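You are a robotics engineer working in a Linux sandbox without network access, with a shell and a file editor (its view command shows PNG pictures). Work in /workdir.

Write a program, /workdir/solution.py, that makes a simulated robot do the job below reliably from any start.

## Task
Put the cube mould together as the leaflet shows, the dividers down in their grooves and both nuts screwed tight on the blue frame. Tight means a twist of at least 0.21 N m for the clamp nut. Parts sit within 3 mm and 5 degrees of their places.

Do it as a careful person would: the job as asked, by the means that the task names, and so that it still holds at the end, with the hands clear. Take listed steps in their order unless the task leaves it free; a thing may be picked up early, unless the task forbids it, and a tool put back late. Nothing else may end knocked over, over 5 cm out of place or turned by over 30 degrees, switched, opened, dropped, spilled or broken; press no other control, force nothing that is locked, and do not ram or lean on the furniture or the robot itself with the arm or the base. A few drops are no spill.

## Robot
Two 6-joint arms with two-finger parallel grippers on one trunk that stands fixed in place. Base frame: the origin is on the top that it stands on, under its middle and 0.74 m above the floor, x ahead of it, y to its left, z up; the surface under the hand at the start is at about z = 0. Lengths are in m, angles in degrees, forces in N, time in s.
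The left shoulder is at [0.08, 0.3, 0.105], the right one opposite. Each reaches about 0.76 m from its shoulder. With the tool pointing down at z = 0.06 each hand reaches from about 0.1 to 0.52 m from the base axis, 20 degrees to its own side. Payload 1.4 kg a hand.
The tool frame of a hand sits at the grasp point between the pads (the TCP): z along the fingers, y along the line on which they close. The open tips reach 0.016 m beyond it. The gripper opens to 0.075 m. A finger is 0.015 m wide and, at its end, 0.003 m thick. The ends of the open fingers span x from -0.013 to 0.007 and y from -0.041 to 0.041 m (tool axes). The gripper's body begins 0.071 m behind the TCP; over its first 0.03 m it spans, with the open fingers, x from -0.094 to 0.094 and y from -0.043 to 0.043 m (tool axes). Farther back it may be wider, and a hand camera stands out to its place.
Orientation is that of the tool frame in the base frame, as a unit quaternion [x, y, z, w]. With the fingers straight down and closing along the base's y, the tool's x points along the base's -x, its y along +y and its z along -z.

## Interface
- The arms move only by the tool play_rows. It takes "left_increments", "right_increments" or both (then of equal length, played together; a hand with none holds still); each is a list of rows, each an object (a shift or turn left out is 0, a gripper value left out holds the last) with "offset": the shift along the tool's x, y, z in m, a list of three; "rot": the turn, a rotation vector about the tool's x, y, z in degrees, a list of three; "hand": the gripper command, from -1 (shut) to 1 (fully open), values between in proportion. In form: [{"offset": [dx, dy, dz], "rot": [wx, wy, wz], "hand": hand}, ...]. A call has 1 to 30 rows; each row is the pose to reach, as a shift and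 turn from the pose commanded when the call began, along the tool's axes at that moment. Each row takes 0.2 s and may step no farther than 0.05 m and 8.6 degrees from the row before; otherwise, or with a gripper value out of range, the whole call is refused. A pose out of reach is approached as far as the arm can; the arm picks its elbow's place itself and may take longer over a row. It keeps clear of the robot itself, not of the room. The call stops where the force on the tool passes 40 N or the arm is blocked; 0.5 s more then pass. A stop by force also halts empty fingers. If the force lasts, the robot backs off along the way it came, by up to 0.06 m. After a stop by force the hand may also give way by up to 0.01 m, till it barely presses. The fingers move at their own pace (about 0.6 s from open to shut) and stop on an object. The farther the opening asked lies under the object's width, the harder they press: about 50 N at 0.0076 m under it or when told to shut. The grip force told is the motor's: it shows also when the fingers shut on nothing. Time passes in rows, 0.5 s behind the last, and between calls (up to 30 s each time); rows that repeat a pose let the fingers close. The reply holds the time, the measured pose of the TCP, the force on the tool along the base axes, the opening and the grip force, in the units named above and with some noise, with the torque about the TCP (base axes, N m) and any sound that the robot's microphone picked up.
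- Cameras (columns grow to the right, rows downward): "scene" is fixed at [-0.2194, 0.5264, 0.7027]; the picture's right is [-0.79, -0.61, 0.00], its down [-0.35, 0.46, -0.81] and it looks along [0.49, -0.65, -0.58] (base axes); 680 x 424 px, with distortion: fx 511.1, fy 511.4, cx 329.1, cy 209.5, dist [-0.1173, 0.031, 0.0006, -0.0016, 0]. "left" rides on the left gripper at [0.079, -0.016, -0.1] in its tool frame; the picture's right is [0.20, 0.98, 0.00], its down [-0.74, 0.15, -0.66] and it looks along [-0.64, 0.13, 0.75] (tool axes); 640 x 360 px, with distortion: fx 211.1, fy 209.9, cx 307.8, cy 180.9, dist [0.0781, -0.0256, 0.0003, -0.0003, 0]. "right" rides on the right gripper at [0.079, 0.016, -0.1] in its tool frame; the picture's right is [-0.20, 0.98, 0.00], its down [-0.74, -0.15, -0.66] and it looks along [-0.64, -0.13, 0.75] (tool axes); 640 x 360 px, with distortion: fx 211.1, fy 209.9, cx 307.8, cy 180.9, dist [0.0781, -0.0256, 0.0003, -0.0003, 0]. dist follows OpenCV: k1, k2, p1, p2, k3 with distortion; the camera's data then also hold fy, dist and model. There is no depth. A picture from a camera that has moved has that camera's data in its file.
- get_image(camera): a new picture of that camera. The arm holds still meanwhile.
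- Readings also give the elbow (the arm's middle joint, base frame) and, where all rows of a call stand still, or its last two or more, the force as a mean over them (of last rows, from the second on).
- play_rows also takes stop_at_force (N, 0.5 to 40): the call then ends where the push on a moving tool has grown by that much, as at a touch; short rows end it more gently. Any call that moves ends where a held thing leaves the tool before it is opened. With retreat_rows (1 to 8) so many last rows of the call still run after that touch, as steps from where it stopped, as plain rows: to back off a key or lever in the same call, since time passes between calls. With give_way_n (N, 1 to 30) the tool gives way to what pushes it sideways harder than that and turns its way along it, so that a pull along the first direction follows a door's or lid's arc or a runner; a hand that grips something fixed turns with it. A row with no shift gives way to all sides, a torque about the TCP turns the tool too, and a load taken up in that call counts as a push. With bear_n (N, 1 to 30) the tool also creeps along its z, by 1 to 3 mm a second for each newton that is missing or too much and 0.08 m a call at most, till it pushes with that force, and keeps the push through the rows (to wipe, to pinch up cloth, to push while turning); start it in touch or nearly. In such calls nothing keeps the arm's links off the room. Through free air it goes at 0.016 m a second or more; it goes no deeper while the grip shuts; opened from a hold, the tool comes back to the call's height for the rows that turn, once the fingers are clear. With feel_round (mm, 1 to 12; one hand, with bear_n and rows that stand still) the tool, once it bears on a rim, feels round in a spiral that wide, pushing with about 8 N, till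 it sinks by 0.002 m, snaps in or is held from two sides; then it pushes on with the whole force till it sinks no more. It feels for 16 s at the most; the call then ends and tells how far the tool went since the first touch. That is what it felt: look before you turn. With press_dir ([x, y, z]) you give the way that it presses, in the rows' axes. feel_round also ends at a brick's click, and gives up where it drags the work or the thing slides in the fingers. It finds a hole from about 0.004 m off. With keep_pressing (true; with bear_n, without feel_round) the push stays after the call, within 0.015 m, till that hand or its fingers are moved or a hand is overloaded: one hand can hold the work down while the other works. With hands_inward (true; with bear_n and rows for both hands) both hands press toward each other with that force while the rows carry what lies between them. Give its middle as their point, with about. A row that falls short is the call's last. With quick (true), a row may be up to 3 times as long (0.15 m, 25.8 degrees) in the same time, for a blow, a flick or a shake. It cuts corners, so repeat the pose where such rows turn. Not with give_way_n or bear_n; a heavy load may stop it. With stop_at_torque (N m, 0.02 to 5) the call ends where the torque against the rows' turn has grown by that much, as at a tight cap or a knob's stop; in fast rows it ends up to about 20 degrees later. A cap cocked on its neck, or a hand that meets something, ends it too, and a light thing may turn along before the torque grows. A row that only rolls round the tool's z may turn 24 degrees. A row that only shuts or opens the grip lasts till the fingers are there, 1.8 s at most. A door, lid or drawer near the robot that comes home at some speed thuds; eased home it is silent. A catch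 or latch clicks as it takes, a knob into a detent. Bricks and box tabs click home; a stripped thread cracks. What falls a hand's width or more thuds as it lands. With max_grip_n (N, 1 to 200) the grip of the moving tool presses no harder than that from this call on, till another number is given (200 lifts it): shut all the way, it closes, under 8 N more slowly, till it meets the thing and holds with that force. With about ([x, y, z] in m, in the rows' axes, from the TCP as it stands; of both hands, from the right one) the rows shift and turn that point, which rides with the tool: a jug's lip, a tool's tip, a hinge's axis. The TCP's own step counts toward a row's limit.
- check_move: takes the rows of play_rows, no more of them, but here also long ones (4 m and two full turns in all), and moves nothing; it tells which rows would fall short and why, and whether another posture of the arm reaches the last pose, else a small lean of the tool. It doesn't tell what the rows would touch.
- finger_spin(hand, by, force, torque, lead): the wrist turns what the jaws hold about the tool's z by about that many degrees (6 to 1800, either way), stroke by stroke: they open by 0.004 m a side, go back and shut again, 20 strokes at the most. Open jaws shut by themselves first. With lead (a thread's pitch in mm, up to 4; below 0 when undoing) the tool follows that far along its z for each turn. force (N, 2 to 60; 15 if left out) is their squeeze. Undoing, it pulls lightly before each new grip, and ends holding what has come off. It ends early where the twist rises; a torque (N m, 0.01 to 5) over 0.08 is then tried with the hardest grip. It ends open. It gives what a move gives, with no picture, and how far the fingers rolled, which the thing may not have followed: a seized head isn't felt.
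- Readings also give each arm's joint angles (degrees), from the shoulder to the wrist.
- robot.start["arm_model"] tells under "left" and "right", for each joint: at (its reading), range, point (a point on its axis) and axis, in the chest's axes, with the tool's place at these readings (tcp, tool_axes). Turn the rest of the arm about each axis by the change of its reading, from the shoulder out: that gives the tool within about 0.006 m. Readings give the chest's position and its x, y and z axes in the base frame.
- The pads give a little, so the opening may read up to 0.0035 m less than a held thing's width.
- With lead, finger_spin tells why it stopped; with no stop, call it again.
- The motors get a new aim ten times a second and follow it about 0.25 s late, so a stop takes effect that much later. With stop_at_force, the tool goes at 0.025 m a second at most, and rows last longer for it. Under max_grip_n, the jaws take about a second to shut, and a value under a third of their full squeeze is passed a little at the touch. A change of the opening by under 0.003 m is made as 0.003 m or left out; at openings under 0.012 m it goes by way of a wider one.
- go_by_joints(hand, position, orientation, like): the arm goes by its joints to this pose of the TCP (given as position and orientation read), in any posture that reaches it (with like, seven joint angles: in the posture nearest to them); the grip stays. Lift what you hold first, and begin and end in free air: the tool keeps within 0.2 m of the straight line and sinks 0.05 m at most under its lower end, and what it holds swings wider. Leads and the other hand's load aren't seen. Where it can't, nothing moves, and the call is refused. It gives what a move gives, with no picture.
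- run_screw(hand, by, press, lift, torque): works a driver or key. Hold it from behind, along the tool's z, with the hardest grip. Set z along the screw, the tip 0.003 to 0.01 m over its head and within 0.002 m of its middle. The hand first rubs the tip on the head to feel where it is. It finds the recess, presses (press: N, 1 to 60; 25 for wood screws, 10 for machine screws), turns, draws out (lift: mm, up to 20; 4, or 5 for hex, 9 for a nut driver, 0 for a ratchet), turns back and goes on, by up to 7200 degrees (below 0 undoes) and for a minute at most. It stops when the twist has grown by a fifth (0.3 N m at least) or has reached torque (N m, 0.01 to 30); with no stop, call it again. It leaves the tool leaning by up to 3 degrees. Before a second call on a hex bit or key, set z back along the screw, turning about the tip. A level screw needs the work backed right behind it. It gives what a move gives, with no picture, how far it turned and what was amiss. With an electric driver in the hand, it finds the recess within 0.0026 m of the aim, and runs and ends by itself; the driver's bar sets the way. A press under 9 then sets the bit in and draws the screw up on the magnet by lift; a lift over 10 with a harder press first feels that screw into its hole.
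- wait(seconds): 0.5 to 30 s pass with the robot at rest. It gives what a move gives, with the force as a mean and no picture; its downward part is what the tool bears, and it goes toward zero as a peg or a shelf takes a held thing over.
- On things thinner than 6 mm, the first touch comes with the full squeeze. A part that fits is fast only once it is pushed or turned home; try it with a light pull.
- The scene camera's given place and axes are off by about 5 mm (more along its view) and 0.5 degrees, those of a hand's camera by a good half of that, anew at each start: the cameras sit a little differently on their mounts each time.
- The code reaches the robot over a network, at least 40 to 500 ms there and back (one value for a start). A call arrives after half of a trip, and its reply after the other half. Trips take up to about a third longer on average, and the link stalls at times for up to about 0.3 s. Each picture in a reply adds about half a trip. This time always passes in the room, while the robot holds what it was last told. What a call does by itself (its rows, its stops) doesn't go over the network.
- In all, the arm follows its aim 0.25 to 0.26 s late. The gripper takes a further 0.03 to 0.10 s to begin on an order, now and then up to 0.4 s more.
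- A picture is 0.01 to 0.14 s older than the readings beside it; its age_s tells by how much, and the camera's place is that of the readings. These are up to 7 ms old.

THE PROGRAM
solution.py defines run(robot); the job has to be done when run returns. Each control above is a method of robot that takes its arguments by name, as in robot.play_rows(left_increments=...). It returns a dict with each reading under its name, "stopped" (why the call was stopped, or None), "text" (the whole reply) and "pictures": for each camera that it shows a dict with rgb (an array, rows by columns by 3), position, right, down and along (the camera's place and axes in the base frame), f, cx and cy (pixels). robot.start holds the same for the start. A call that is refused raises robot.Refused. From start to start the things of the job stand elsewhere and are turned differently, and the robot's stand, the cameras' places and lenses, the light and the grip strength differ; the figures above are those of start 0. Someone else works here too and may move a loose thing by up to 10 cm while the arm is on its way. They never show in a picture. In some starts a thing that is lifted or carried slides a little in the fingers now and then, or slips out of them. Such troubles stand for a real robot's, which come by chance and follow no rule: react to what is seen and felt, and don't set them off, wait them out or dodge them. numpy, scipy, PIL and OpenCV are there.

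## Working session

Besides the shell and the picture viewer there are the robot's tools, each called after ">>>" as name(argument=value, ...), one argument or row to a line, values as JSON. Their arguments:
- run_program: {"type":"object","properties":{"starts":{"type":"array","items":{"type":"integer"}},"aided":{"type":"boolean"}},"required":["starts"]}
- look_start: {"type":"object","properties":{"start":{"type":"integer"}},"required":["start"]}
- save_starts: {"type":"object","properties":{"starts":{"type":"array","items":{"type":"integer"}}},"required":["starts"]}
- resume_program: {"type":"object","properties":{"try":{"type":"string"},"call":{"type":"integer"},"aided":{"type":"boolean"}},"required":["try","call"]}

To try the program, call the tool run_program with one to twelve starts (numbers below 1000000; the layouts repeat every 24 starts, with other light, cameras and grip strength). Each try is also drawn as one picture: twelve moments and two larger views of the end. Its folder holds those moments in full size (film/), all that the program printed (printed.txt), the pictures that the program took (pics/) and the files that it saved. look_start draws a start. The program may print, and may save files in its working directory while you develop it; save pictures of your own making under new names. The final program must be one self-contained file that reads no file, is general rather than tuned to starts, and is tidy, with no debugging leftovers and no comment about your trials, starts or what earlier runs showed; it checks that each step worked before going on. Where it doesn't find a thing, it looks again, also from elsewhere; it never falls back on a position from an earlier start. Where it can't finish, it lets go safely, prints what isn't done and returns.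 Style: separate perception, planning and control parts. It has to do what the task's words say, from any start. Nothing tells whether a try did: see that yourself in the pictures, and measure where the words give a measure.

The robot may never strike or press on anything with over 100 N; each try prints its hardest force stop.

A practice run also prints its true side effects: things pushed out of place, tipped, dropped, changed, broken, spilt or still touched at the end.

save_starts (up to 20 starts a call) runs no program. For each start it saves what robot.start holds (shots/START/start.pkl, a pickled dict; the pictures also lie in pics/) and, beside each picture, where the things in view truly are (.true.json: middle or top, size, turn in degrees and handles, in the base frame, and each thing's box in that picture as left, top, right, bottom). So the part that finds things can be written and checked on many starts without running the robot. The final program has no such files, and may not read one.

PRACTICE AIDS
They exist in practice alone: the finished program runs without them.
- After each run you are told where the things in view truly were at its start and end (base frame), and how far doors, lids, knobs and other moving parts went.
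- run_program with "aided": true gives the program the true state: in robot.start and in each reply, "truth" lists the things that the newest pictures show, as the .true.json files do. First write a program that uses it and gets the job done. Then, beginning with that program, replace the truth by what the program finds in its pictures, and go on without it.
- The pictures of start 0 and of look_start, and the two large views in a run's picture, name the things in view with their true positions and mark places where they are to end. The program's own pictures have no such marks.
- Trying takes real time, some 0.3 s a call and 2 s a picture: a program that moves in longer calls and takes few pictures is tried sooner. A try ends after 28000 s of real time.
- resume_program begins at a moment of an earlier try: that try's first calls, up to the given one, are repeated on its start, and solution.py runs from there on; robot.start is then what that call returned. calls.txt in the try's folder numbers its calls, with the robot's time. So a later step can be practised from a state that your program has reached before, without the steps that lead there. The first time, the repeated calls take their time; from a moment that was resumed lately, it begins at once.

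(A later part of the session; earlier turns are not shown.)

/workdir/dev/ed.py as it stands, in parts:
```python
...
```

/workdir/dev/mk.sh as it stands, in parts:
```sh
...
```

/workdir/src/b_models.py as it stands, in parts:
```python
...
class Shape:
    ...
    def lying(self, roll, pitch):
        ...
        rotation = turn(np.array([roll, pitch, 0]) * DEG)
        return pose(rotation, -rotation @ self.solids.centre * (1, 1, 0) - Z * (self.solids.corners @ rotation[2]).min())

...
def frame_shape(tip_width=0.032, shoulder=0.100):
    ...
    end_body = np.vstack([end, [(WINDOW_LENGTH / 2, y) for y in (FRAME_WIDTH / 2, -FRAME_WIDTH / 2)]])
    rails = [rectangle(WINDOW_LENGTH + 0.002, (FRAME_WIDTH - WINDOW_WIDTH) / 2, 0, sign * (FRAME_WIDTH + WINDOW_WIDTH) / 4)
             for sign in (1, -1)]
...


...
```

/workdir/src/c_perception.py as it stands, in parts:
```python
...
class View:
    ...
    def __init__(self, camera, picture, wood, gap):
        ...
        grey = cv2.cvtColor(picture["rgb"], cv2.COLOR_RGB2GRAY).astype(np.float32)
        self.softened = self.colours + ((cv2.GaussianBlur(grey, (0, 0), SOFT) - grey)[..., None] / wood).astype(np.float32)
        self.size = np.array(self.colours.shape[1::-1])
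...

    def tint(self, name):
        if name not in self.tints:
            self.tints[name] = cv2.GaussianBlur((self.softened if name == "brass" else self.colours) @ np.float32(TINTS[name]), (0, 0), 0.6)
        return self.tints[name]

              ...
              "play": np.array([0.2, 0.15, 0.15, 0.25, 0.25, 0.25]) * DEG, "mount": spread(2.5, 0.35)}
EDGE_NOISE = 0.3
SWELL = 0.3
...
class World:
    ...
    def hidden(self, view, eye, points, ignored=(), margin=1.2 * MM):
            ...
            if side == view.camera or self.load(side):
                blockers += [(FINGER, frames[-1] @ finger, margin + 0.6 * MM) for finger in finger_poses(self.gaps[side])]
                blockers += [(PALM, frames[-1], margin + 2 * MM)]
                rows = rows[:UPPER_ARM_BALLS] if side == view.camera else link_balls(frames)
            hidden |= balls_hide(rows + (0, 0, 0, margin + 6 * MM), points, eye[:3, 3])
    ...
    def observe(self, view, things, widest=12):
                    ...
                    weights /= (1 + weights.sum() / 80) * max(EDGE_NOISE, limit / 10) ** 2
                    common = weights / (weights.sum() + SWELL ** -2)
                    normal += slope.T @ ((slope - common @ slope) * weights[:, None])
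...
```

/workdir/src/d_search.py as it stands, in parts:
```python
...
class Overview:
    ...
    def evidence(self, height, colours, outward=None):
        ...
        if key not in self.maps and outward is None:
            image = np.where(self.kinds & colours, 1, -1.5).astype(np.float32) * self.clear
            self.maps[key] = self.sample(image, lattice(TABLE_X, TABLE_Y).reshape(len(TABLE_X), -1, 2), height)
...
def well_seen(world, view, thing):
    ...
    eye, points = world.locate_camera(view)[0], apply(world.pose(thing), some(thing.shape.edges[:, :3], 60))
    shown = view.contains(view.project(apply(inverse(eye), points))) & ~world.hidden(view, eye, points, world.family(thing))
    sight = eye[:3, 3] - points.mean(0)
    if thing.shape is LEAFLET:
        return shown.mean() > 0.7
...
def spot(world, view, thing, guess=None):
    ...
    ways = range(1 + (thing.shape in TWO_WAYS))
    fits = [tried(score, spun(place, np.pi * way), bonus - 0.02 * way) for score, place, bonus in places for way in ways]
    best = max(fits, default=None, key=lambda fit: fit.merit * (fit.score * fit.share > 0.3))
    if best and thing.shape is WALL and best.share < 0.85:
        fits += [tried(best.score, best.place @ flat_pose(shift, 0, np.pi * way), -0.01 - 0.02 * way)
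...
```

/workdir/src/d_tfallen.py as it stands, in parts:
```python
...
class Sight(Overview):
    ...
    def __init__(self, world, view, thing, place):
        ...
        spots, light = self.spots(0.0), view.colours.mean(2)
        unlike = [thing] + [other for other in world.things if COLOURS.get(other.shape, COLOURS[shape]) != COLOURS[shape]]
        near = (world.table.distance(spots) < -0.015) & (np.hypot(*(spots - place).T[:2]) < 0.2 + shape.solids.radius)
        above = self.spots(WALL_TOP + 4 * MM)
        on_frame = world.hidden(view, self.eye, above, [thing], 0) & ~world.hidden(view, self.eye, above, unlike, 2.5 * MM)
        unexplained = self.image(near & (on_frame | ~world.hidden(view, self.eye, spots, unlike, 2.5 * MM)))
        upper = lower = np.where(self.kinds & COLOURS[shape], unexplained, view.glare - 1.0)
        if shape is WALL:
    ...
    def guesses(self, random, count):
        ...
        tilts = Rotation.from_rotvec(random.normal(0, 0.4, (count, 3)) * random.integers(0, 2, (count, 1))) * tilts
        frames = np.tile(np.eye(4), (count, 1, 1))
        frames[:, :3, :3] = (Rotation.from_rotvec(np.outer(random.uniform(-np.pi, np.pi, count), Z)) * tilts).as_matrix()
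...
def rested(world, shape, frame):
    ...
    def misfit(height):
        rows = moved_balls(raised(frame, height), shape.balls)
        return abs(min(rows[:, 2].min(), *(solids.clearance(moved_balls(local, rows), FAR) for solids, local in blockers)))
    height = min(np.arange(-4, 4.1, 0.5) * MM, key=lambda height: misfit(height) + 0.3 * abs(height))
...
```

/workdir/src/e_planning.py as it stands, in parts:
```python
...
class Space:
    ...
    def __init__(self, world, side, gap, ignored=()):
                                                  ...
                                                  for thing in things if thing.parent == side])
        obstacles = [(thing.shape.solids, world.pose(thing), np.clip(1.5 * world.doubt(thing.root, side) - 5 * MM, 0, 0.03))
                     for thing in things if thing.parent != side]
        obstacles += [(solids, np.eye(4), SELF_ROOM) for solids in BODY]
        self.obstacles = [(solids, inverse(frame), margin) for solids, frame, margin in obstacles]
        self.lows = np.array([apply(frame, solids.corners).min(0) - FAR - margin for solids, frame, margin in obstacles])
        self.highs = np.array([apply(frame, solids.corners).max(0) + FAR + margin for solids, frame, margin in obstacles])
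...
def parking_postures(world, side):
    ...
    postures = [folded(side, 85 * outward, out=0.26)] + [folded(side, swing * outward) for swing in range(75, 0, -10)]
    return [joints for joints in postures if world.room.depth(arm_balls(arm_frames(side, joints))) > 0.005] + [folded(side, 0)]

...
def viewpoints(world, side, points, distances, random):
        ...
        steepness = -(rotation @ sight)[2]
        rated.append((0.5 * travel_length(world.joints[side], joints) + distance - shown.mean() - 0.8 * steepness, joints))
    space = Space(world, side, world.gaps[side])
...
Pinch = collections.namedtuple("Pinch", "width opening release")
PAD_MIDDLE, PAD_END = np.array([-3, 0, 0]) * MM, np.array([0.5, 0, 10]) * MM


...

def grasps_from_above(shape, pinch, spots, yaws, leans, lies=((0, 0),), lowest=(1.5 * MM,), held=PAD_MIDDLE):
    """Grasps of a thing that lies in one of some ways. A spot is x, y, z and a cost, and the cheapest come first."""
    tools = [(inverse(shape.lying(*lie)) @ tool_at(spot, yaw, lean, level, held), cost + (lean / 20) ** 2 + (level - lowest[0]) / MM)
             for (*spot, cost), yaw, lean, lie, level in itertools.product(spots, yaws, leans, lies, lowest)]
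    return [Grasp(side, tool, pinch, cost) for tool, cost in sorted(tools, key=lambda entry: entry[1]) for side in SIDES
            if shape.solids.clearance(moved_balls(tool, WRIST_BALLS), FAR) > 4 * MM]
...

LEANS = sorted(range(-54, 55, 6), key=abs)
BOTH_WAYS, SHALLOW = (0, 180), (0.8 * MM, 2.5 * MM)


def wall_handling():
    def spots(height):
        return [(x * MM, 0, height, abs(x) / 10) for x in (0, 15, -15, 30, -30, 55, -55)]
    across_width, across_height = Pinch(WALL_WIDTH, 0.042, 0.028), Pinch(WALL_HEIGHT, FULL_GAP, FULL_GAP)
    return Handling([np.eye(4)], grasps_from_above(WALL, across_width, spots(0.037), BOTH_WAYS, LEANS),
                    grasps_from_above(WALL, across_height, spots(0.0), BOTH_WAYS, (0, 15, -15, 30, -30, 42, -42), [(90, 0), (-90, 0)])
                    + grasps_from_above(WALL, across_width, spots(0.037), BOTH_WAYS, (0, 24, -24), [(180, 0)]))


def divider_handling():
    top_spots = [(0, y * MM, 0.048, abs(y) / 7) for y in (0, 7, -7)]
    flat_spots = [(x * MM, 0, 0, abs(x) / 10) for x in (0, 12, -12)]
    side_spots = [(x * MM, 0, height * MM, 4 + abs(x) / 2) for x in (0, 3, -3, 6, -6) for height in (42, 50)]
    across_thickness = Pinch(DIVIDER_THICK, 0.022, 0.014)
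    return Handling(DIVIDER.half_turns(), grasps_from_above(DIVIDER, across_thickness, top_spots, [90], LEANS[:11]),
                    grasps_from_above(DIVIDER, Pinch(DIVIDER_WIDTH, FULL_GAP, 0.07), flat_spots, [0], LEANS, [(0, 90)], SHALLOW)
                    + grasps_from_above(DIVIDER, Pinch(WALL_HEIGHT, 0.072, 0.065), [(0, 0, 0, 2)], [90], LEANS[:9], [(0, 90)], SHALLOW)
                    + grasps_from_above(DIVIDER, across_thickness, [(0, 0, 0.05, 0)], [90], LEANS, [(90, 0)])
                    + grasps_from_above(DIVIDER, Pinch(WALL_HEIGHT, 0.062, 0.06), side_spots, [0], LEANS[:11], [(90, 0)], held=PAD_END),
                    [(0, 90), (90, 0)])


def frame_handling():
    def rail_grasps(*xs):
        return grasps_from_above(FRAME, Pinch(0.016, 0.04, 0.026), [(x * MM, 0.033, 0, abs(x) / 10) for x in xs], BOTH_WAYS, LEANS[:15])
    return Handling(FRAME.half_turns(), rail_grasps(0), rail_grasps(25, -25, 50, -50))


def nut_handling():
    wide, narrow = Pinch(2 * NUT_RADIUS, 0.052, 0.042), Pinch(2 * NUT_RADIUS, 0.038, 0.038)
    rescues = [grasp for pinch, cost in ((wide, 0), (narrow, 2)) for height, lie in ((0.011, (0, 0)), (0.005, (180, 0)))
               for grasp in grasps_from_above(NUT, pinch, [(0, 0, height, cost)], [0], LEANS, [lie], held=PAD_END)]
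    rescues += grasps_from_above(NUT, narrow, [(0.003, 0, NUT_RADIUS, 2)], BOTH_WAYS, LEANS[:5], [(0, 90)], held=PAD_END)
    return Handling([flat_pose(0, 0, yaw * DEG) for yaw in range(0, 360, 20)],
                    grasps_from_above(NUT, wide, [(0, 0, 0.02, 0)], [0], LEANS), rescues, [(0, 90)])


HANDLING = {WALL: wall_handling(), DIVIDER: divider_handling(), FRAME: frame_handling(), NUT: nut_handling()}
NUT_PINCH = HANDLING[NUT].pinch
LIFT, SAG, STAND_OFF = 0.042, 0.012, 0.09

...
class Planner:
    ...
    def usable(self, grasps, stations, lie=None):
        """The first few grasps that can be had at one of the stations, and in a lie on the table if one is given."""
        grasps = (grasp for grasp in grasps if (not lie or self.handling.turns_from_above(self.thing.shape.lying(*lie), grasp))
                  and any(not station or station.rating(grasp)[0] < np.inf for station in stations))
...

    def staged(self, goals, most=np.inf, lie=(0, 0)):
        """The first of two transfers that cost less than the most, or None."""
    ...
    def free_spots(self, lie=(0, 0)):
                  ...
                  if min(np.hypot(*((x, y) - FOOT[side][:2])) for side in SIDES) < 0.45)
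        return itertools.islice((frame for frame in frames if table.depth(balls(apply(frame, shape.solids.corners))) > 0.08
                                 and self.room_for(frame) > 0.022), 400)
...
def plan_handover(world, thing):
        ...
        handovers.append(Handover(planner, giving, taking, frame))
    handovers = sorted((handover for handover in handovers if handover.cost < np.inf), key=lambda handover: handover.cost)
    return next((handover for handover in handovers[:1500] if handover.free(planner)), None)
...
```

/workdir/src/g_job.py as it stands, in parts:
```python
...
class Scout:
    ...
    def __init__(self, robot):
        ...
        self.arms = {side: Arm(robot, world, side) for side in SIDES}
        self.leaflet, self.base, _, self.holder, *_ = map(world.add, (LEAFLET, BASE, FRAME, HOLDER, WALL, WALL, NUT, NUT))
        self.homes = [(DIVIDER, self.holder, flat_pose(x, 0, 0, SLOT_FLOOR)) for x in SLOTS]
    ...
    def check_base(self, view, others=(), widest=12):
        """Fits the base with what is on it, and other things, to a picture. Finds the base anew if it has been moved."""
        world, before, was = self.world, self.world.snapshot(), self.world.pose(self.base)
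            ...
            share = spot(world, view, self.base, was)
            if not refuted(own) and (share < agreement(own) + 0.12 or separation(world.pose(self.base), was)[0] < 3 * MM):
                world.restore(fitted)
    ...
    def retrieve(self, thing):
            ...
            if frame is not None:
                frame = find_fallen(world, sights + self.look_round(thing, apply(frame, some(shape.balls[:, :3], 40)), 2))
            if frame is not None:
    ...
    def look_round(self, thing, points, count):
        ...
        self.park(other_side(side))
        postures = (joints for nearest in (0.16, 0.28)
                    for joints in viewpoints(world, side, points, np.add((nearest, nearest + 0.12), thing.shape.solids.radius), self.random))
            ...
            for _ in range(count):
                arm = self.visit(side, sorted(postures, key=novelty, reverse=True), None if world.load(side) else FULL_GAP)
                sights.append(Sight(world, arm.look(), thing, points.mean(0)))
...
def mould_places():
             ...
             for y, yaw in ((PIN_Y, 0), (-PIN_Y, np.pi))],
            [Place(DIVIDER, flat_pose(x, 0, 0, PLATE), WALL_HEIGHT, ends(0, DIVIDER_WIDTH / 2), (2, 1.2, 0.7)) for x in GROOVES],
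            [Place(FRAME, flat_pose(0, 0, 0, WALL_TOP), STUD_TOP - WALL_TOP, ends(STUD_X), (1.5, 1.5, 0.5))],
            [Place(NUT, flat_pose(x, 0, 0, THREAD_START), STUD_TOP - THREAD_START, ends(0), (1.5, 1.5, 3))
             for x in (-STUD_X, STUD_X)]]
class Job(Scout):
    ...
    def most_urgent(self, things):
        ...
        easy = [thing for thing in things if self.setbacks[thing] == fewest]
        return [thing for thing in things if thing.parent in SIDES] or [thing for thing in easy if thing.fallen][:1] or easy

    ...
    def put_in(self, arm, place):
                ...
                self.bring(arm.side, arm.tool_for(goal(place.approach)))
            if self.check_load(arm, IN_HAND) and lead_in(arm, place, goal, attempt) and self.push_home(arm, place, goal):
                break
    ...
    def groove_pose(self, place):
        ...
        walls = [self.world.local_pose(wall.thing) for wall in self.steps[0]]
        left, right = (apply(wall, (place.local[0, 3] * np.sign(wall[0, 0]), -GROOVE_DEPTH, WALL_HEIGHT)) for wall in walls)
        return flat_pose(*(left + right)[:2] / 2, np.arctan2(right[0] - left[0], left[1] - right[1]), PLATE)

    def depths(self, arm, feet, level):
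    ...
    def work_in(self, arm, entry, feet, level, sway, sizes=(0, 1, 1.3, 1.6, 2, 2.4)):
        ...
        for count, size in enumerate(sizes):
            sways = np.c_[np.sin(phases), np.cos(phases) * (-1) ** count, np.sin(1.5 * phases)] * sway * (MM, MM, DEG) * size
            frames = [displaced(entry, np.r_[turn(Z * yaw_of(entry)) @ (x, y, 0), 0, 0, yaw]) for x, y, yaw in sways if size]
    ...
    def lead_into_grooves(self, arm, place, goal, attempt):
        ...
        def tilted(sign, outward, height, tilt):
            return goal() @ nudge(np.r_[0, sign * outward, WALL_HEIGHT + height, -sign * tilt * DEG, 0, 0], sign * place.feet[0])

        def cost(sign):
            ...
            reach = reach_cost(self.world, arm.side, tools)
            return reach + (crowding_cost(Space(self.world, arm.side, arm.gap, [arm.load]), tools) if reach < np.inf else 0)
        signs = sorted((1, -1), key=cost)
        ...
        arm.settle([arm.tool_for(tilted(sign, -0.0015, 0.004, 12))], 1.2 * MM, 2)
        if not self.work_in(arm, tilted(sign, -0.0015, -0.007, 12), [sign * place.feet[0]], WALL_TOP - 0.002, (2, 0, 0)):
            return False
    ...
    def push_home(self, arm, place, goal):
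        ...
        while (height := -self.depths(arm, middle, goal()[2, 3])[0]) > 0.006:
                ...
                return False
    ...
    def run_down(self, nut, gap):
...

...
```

```bash
cd /workdir; export OMP_NUM_THREADS=1; cp -r src /tmp/src_before_tidy; cat > /tmp/tidy.py <<'E'
import sys,re;sys.path.insert(0,'dev')
from ed import *
def line(f,start,new,count=1):
    """replaces `count` lines from the only line that starts so"""
    L=open(f).read().split('\n');i=[k for k,l in enumerate(L) if l.strip().startswith(start)];assert len(i)==1,(start,i)
    ind=L[i[0]][:len(L[i[0]])-len(L[i[0]].lstrip())]
    L[i[0]:i[0]+count]=[(ind+l if l else '') for l in new.strip('\n').split('\n')];open(f,'w').write('\n'.join(L))
line(B,'return pose(rotation, -rotation @ self','''
lowest = (self.solids.corners @ rotation[2]).min()
return pose(rotation, -rotation @ self.solids.centre * (1, 1, 0) - Z * lowest)''')
line(B,'rails = [rect','''
rail = rectangle(WINDOW_LENGTH + 0.002, (FRAME_WIDTH - WINDOW_WIDTH) / 2)
rails = [rail + (0, sign * (FRAME_WIDTH + WINDOW_WIDTH) / 4) for sign in (1, -1)]''',2)
line(C,'self.softened =','''
grain = grey - cv2.GaussianBlur(grey, (0, 0), 1.3)
self.softened = self.colours - (grain[..., None] / wood).astype(np.float32)''')
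line(C,'self.tints[name] = cv2','''
colours = self.softened if name == "brass" else self.colours
self.tints[name] = cv2.GaussianBlur(colours @ np.float32(TINTS[name]), (0, 0), 0.6)''')
line(C,'EDGE_NOISE = ','''
# In pixels: the noise of one edge sample, and how much all edges of a thing may swell or shrink together.
EDGE_NOISE, EDGE_SWELL = 0.3, 0.3''',3)
sub(C,' SWELL ** -2',' EDGE_SWELL ** -2')
line(C,'blockers += [(FINGER, frames','''
blockers += [(FINGER, frames[-1] @ finger, margin + 0.6 * MM)
             for finger in finger_poses(self.gaps[side])]''')
line(D,'shown = view.contains','''
shown = view.contains(view.project(apply(inverse(eye), points)))
shown &= ~world.hidden(view, eye, points, world.family(thing))''')
line(D,'fits = [tried(score, spun','''
fits = [tried(score, spun(place, np.pi * way), bonus - 0.02 * way)
        for score, place, bonus in places for way in ways]''')
line(T,'unlike = [thing]','''
colour = COLOURS[shape]
unlike = [thing] + [other for other in world.things if COLOURS.get(other.shape, colour) != colour]''')
sub(T,'self.kinds & COLOURS[shape]','self.kinds & colour')
line(T,'on_frame = ','''
on_frame = world.hidden(view, self.eye, above, [thing], 0)
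on_frame &= ~world.hidden(view, self.eye, above, unlike, 2.5 * MM)''')
line(T,'frames = np.tile(np.eye(4), (count','''
turns = Rotation.from_rotvec(np.outer(random.uniform(-np.pi, np.pi, count), Z)) * tilts
frames = np.tile(np.eye(4), (count, 1, 1))
frames[:, :3, :3] = turns.as_matrix()
frames[:, :3, 3] = spots - turns.apply(random.choice(skin(self.shape, 100)[0], count))''',3)
line(T,'return abs(min(rows','''
gaps = [solids.clearance(moved_balls(local, rows), FAR) for solids, local in blockers]
return abs(min(rows[:, 2].min(), *gaps))''')
line(P,'obstacles = [(thing.shape','''
obstacles = [(thing.shape.solids, world.pose(thing),
              np.clip(1.5 * world.doubt(thing.root, side) - 5 * MM, 0, 0.03))''')
line(P,'self.lows = ','''
extents = [(apply(frame, solids.corners), FAR + margin) for solids, frame, margin in obstacles]
self.lows = np.array([corners.min(0) - margin for corners, margin in extents])
self.highs = np.array([corners.max(0) + margin for corners, margin in extents])''',2)
line(P,'return [joints for joints in postures if world.room','''
postures = [joints for joints in postures if world.room.depth(arm_balls(arm_frames(side, joints))) > 0.005]
return postures + [folded(side, 0)]''')
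line(P,'rated.append(','''
cost = 0.5 * travel_length(world.joints[side], joints) + distance - shown.mean() - 0.8 * steepness
rated.append((cost, joints))''')
line(P,'tools = [(inverse(shape.lying','''
tools = [(inverse(shape.lying(*lie)) @ tool_at(spot, yaw, lean, level, held),
          cost + (lean / 20) ** 2 + (level - lowest[0]) / MM)''')
line(P,'BOTH_WAYS, SHALLOW','''
BOTH_WAYS, SHALLOW = (0, 180), (0.8 * MM, 2.5 * MM)
# The ways in which a thing may lie, as degrees about its x and y.
UPRIGHT, UPSIDE_DOWN, ROLLED, ROLLED_BACK, PITCHED = (0, 0), (180, 0), (90, 0), (-90, 0), (0, 90)''')
s=open(P).read()
i=s.index('LEANS = sorted');j=s.index('\n\n\ndef wall_handling');blk=s[i:j];s=s[:i]+s[j+3:]
s=s.replace('PAD_MIDDLE, PAD_END = np.array([-3, 0, 0]) * MM, np.array([0.5, 0, 10]) * MM\n','PAD_MIDDLE, PAD_END = np.array([-3, 0, 0]) * MM, np.array([0.5, 0, 10]) * MM\n'+blk+'\n')
i=s.index('def wall_handling');j=s.index('HANDLING = {')
s=s[:i]+'''def wall_handling():
    def spots(height):
        return [(x * MM, 0, height, abs(x) / 10) for x in (0, 15, -15, 30, -30, 55, -55)]
    grasps = functools.partial(grasps_from_above, WALL, yaws=BOTH_WAYS)
    across_width, across_height = Pinch(WALL_WIDTH, 0.042, 0.028), Pinch(WALL_HEIGHT, FULL_GAP, FULL_GAP)
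    rescues = grasps(across_height, spots(0.0), leans=(0, 15, -15, 30, -30, 42, -42), lies=[ROLLED, ROLLED_BACK])
    rescues += grasps(across_width, spots(0.037), leans=(0, 24, -24), lies=[UPSIDE_DOWN])
    return Handling([np.eye(4)], grasps(across_width, spots(0.037), leans=LEANS), rescues)


def divider_handling():
    grasps = functools.partial(grasps_from_above, DIVIDER)
    top_spots = [(0, y * MM, 0.048, abs(y) / 7) for y in (0, 7, -7)]
    flat_spots = [(x * MM, 0, 0, abs(x) / 10) for x in (0, 12, -12)]
    side_spots = [(x * MM, 0, height * MM, 4 + abs(x) / 2) for x in (0, 3, -3, 6, -6) for height in (42, 50)]
    across_thickness = Pinch(DIVIDER_THICK, 0.022, 0.014)
    rescues = grasps(Pinch(DIVIDER_WIDTH, FULL_GAP, 0.07), flat_spots, [0], LEANS, [PITCHED], SHALLOW)
    rescues += grasps(Pinch(WALL_HEIGHT, 0.072, 0.065), [(0, 0, 0, 2)], [90], LEANS[:9], [PITCHED], SHALLOW)
    rescues += grasps(across_thickness, [(0, 0, 0.05, 0)], [90], LEANS, [ROLLED])
    rescues += grasps(Pinch(WALL_HEIGHT, 0.062, 0.06), side_spots, [0], LEANS[:11], [ROLLED], held=PAD_END)
    return Handling(DIVIDER.half_turns(), grasps(across_thickness, top_spots, [90], LEANS[:11]), rescues,
                    [PITCHED, ROLLED])


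def frame_handling():
    def rail_grasps(*xs):
        spots = [(x * MM, 0.033, 0, abs(x) / 10) for x in xs]
        return grasps_from_above(FRAME, Pinch(0.016, 0.04, 0.026), spots, BOTH_WAYS, LEANS[:15])
    return Handling(FRAME.half_turns(), rail_grasps(0), rail_grasps(25, -25, 50, -50))


def nut_handling():
    grasps = functools.partial(grasps_from_above, NUT)
    wide, narrow = Pinch(2 * NUT_RADIUS, 0.052, 0.042), Pinch(2 * NUT_RADIUS, 0.038, 0.038)
    rescues = [grasp for pinch, cost in ((wide, 0), (narrow, 2))
               for height, lie in ((0.011, UPRIGHT), (0.005, UPSIDE_DOWN))
               for grasp in grasps(pinch, [(0, 0, height, cost)], [0], LEANS, [lie], held=PAD_END)]
    rescues += grasps(narrow, [(0.003, 0, NUT_RADIUS, 2)], BOTH_WAYS, LEANS[:5], [PITCHED], held=PAD_END)
    return Handling([flat_pose(0, 0, yaw * DEG) for yaw in range(0, 360, 20)],
                    grasps(wide, [(0, 0, 0.02, 0)], [0], LEANS), rescues, [PITCHED])


'''+s[j:]
s=s.replace('lies=((0, 0),)','lies=(UPRIGHT,)').replace('lie=(0, 0))','lie=UPRIGHT)')
open(P,'w').write(s)
line(P,'grasps = (grasp for grasp in grasps if (not lie','''
if lie:
    grasps = (grasp for grasp in grasps if self.handling.turns_from_above(self.thing.shape.lying(*lie), grasp))
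grasps = (grasp for grasp in grasps
          if any(not station or station.rating(grasp)[0] < np.inf for station in stations))''',2)
line(P,'return itertools.islice((frame for','''
frames = (frame for frame in frames if table.depth(balls(apply(frame, shape.solids.corners))) > 0.08)
return itertools.islice((frame for frame in frames if self.room_for(frame) > 0.022), 400)''',2)
line(P,'handovers = sorted(','''
handovers = [handover for handover in handovers if handover.cost < np.inf]
handovers.sort(key=lambda handover: handover.cost)''')
line(G,'self.leaflet, self.base, _,','''
shapes = LEAFLET, BASE, FRAME, HOLDER, WALL, WALL, NUT, NUT
self.leaflet, self.base, _, self.holder, *_ = map(world.add, shapes)''')
line(G,'"""Fits the base with what','"""Fits the base with what is on it, and other things, to a picture. A moved base is found anew."""')
line(G,'if not refuted(own) and (share','''
moved = share > agreement(own) + 0.12 and separation(world.pose(self.base), was)[0] > 3 * MM
if not moved and not refuted(own):''')
line(G,'frame = find_fallen(world, sights + self','''
sights += self.look_round(thing, apply(frame, some(shape.balls[:, :3], 40)), 2)
frame = find_fallen(world, sights)''')
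line(G,'postures = (joints for nearest in','''
ranges = np.array([(0.16, 0.28), (0.28, 0.4)]) + thing.shape.solids.radius
postures = (joints for distances in ranges for joints in viewpoints(world, side, points, distances, self.random))''',2)
line(G,'arm = self.visit(side, sorted(postures','''
opening = None if world.load(side) else FULL_GAP
arm = self.visit(side, sorted(postures, key=novelty, reverse=True), opening)''')
line(G,'[Place(DIVIDER, flat_pose','''
[Place(DIVIDER, flat_pose(x, 0, 0, PLATE), WALL_HEIGHT, ends(0, DIVIDER_WIDTH / 2), (2, 1.2, 0.7))
 for x in GROOVES],''')
line(G,'return [thing for thing in things if thing.parent in SIDES] or','''
held = [thing for thing in things if thing.parent in SIDES]
return held or [thing for thing in easy if thing.fallen][:1] or easy''')
line(G,'if self.check_load(arm, IN_HAND) and lead_in','''
entered = self.check_load(arm, IN_HAND) and lead_in(arm, place, goal, attempt)
if entered and self.push_home(arm, place, goal):''')
line(G,'left, right = (apply(wall','''
left, right = (apply(wall, (place.local[0, 3] * np.sign(wall[0, 0]), -GROOVE_DEPTH, WALL_HEIGHT))
               for wall in walls)''')
line(G,'sways = np.c_[np.sin','''
waves = np.c_[np.sin(phases), np.cos(phases) * (-1) ** count, np.sin(1.5 * phases)]
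frames = [displaced(entry, np.r_[turn(Z * yaw_of(entry)) @ (x, y, 0), 0, 0, yaw])
          for x, y, yaw in waves * sway * (MM, MM, DEG) * size if size]''',2)
line(G,'return goal() @ nudge(np.r_[0, sign','''
motion = np.r_[0, sign * outward, WALL_HEIGHT + height, -sign * tilt * DEG, 0, 0]
return goal() @ nudge(motion, sign * place.feet[0])''')
line(G,'return reach + (crowding_cost','''
space = Space(self.world, arm.side, arm.gap, [arm.load])
return reach + (crowding_cost(space, tools) if reach < np.inf else 0)''')
line(G,'if not self.work_in(arm, tilted(sign, -0.0015, -0.007','''
corner = sign * place.feet[0]
if not self.work_in(arm, tilted(sign, -0.0015, -0.007, 12), [corner], WALL_TOP - 0.002, (2, 0, 0)):''')
line(G,'if not self.work_in(arm, goal(height - 0.01)','''
level = goal(height - 0.003)[2, 3]
if not self.work_in(arm, goal(height - 0.01), middle, level, place.sway, (0, 0.6, 1, 1.4)):''')
line(G,'steps = min(int((nut.local','''
turns = (nut.local[2, 3] - FRAME_TOP - gap) / THREAD_PITCH
steps = min(int(turns * 2 * np.pi / STROKE_STEP), len(stroke) - 1)''')
line(G,'undone = [f"a {place','''
undone = [f"a {place.shape.name} is not in its place"
          for places in self.steps for place in places if not place.thing]''')
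sub(G,'lies = [(0, 0)] + [(90, 0), (-90, 0), (0, 90), (180, 0)] * arm.load.fallen','lies = [UPRIGHT] + [ROLLED, ROLLED_BACK, PITCHED, UPSIDE_DOWN] * arm.load.fallen')
E
python3 /tmp/tidy.py && dev/mk.sh; awk 'length>120{print substr(FILENAME,5,3)FNR"|"$0}' src/*.py; grep -n "SOFT" src/*.py; (timeout 550 python3 dev/mock.py 3 2>&1 | tail -3) & (timeout 550 python3 dev/mock.py 21 2>&1 | tail -3); wait
```

```text
g_j221|        postures = (joints for distances in ranges for joints in viewpoints(world, side, points, distances, self.random))
3: [629] The mould is assembled.
   rows 4230 [629] cpu 30
21: [532] The mould is assembled.
   rows 3923 [532] cpu 32
```

```bash
cd /workdir && ls && ls src dev && wc -l src/*.py && awk 'length>120{print FILENAME": "FNR}' src/*.py && sed -n 205,240p src/g_job.py && cat dev/mk.sh
```

```text
dev
pics
runs
shots
solution.py
src
start0
tools_show.py
dev:
D.py
S.py
arm0.py
build.py
drop1.py
dumpfits.py
dv.py
ed.py
edge.py
errfit.py
errmodel.py
exp1.py
exp2.py
exp3.py
exp4.py
exp5.py
exp6.py
ff.py
fingerfit.py
fp.py
geo1.py
graft.py
harness.py
inj.py
kin.py
kin0.py
lib0.py
lr.py
mk.sh
mock.py
mont.py
probe.py
rp.py
tables.pkl

src:
a_geometry.py
b_models.py
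c_perception.py
d_search.py
d_tfallen.py
e_planning.py
f_arm.py
g_job.py
   212 src/a_geometry.py
   296 src/b_models.py
   365 src/c_perception.py
   255 src/d_search.py
   153 src/d_tfallen.py
   507 src/e_planning.py
   196 src/f_arm.py
   723 src/g_job.py
  2707 total
src/g_job.py: 221
            if frame is not None:
                sights += self.look_round(thing, apply(frame, some(shape.balls[:, :3], 40)), 2)
                frame = find_fallen(world, sights)
            if frame is not None:
                return self.note_lie(thing, frame)
        raise Failure(f"a {shape.name} is not to be seen")

    def look_round(self, thing, points, count):
        """What some pictures of these points, from unlike places, tell of a fallen thing."""
        world, side, sights = self.world, nearest_side(points.mean(0)), []

        def novelty(joints):
            eye = arm_frames(side, joints)[-1] @ MOUNT[side]
            return min((separation(eye, sight.eye)[0] for sight in sights), default=0)
        self.park(other_side(side))
        ranges = np.array([(0.16, 0.28), (0.28, 0.4)]) + thing.shape.solids.radius
        postures = (joints for distances in ranges for joints in viewpoints(world, side, points, distances, self.random))
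        postures = list(itertools.islice(postures, 24))
        with contextlib.suppress(NoRoute):
            for _ in range(count):
                opening = None if world.load(side) else FULL_GAP
                arm = self.visit(side, sorted(postures, key=novelty, reverse=True), opening)
                sights.append(Sight(world, arm.look(), thing, points.mean(0)))
        return sights

    def note_lie(self, thing, frame):
        """Notes the pose of a thing that fell. It may have come to sit in a slot or its place, or to stand firmly."""
        world, shape = self.world, thing.shape
        frame = max((frame @ variant for variant in HANDLING[shape].turns), key=lambda frame: frame[2, 2])
        if shape is NUT:
            frame = frame @ flat_pose(0, 0, np.arctan2(frame[2, 1], frame[2, 0]))
        thing.fallen = False
        for kind, parent, local in self.homes:
            miss, axis = inverse(world.pose(parent) @ local) @ frame, X if shape is DIVIDER else Z
            if (kind is shape and abs(axis @ miss[:3, :3] @ axis) > 0.96 and (shape is DIVIDER or miss[2, 2] > 0)
                    and np.linalg.norm(apply(miss, shape.solids.centre) - shape.solids.centre) < 0.008):
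#!/bin/bash
cd /workdir; for f in src/*.py; do cat $f; echo; echo; done | python3 -c "import sys,re;print(re.sub(r\"\\n{4,}\",\"\\n\\n\\n\",sys.stdin.read()).rstrip())" > /tmp/final.py; cat /tmp/final.py dev/harness.py "$@" > solution.py; python3 -c "import ast;ast.parse(open('solution.py').read())"
```

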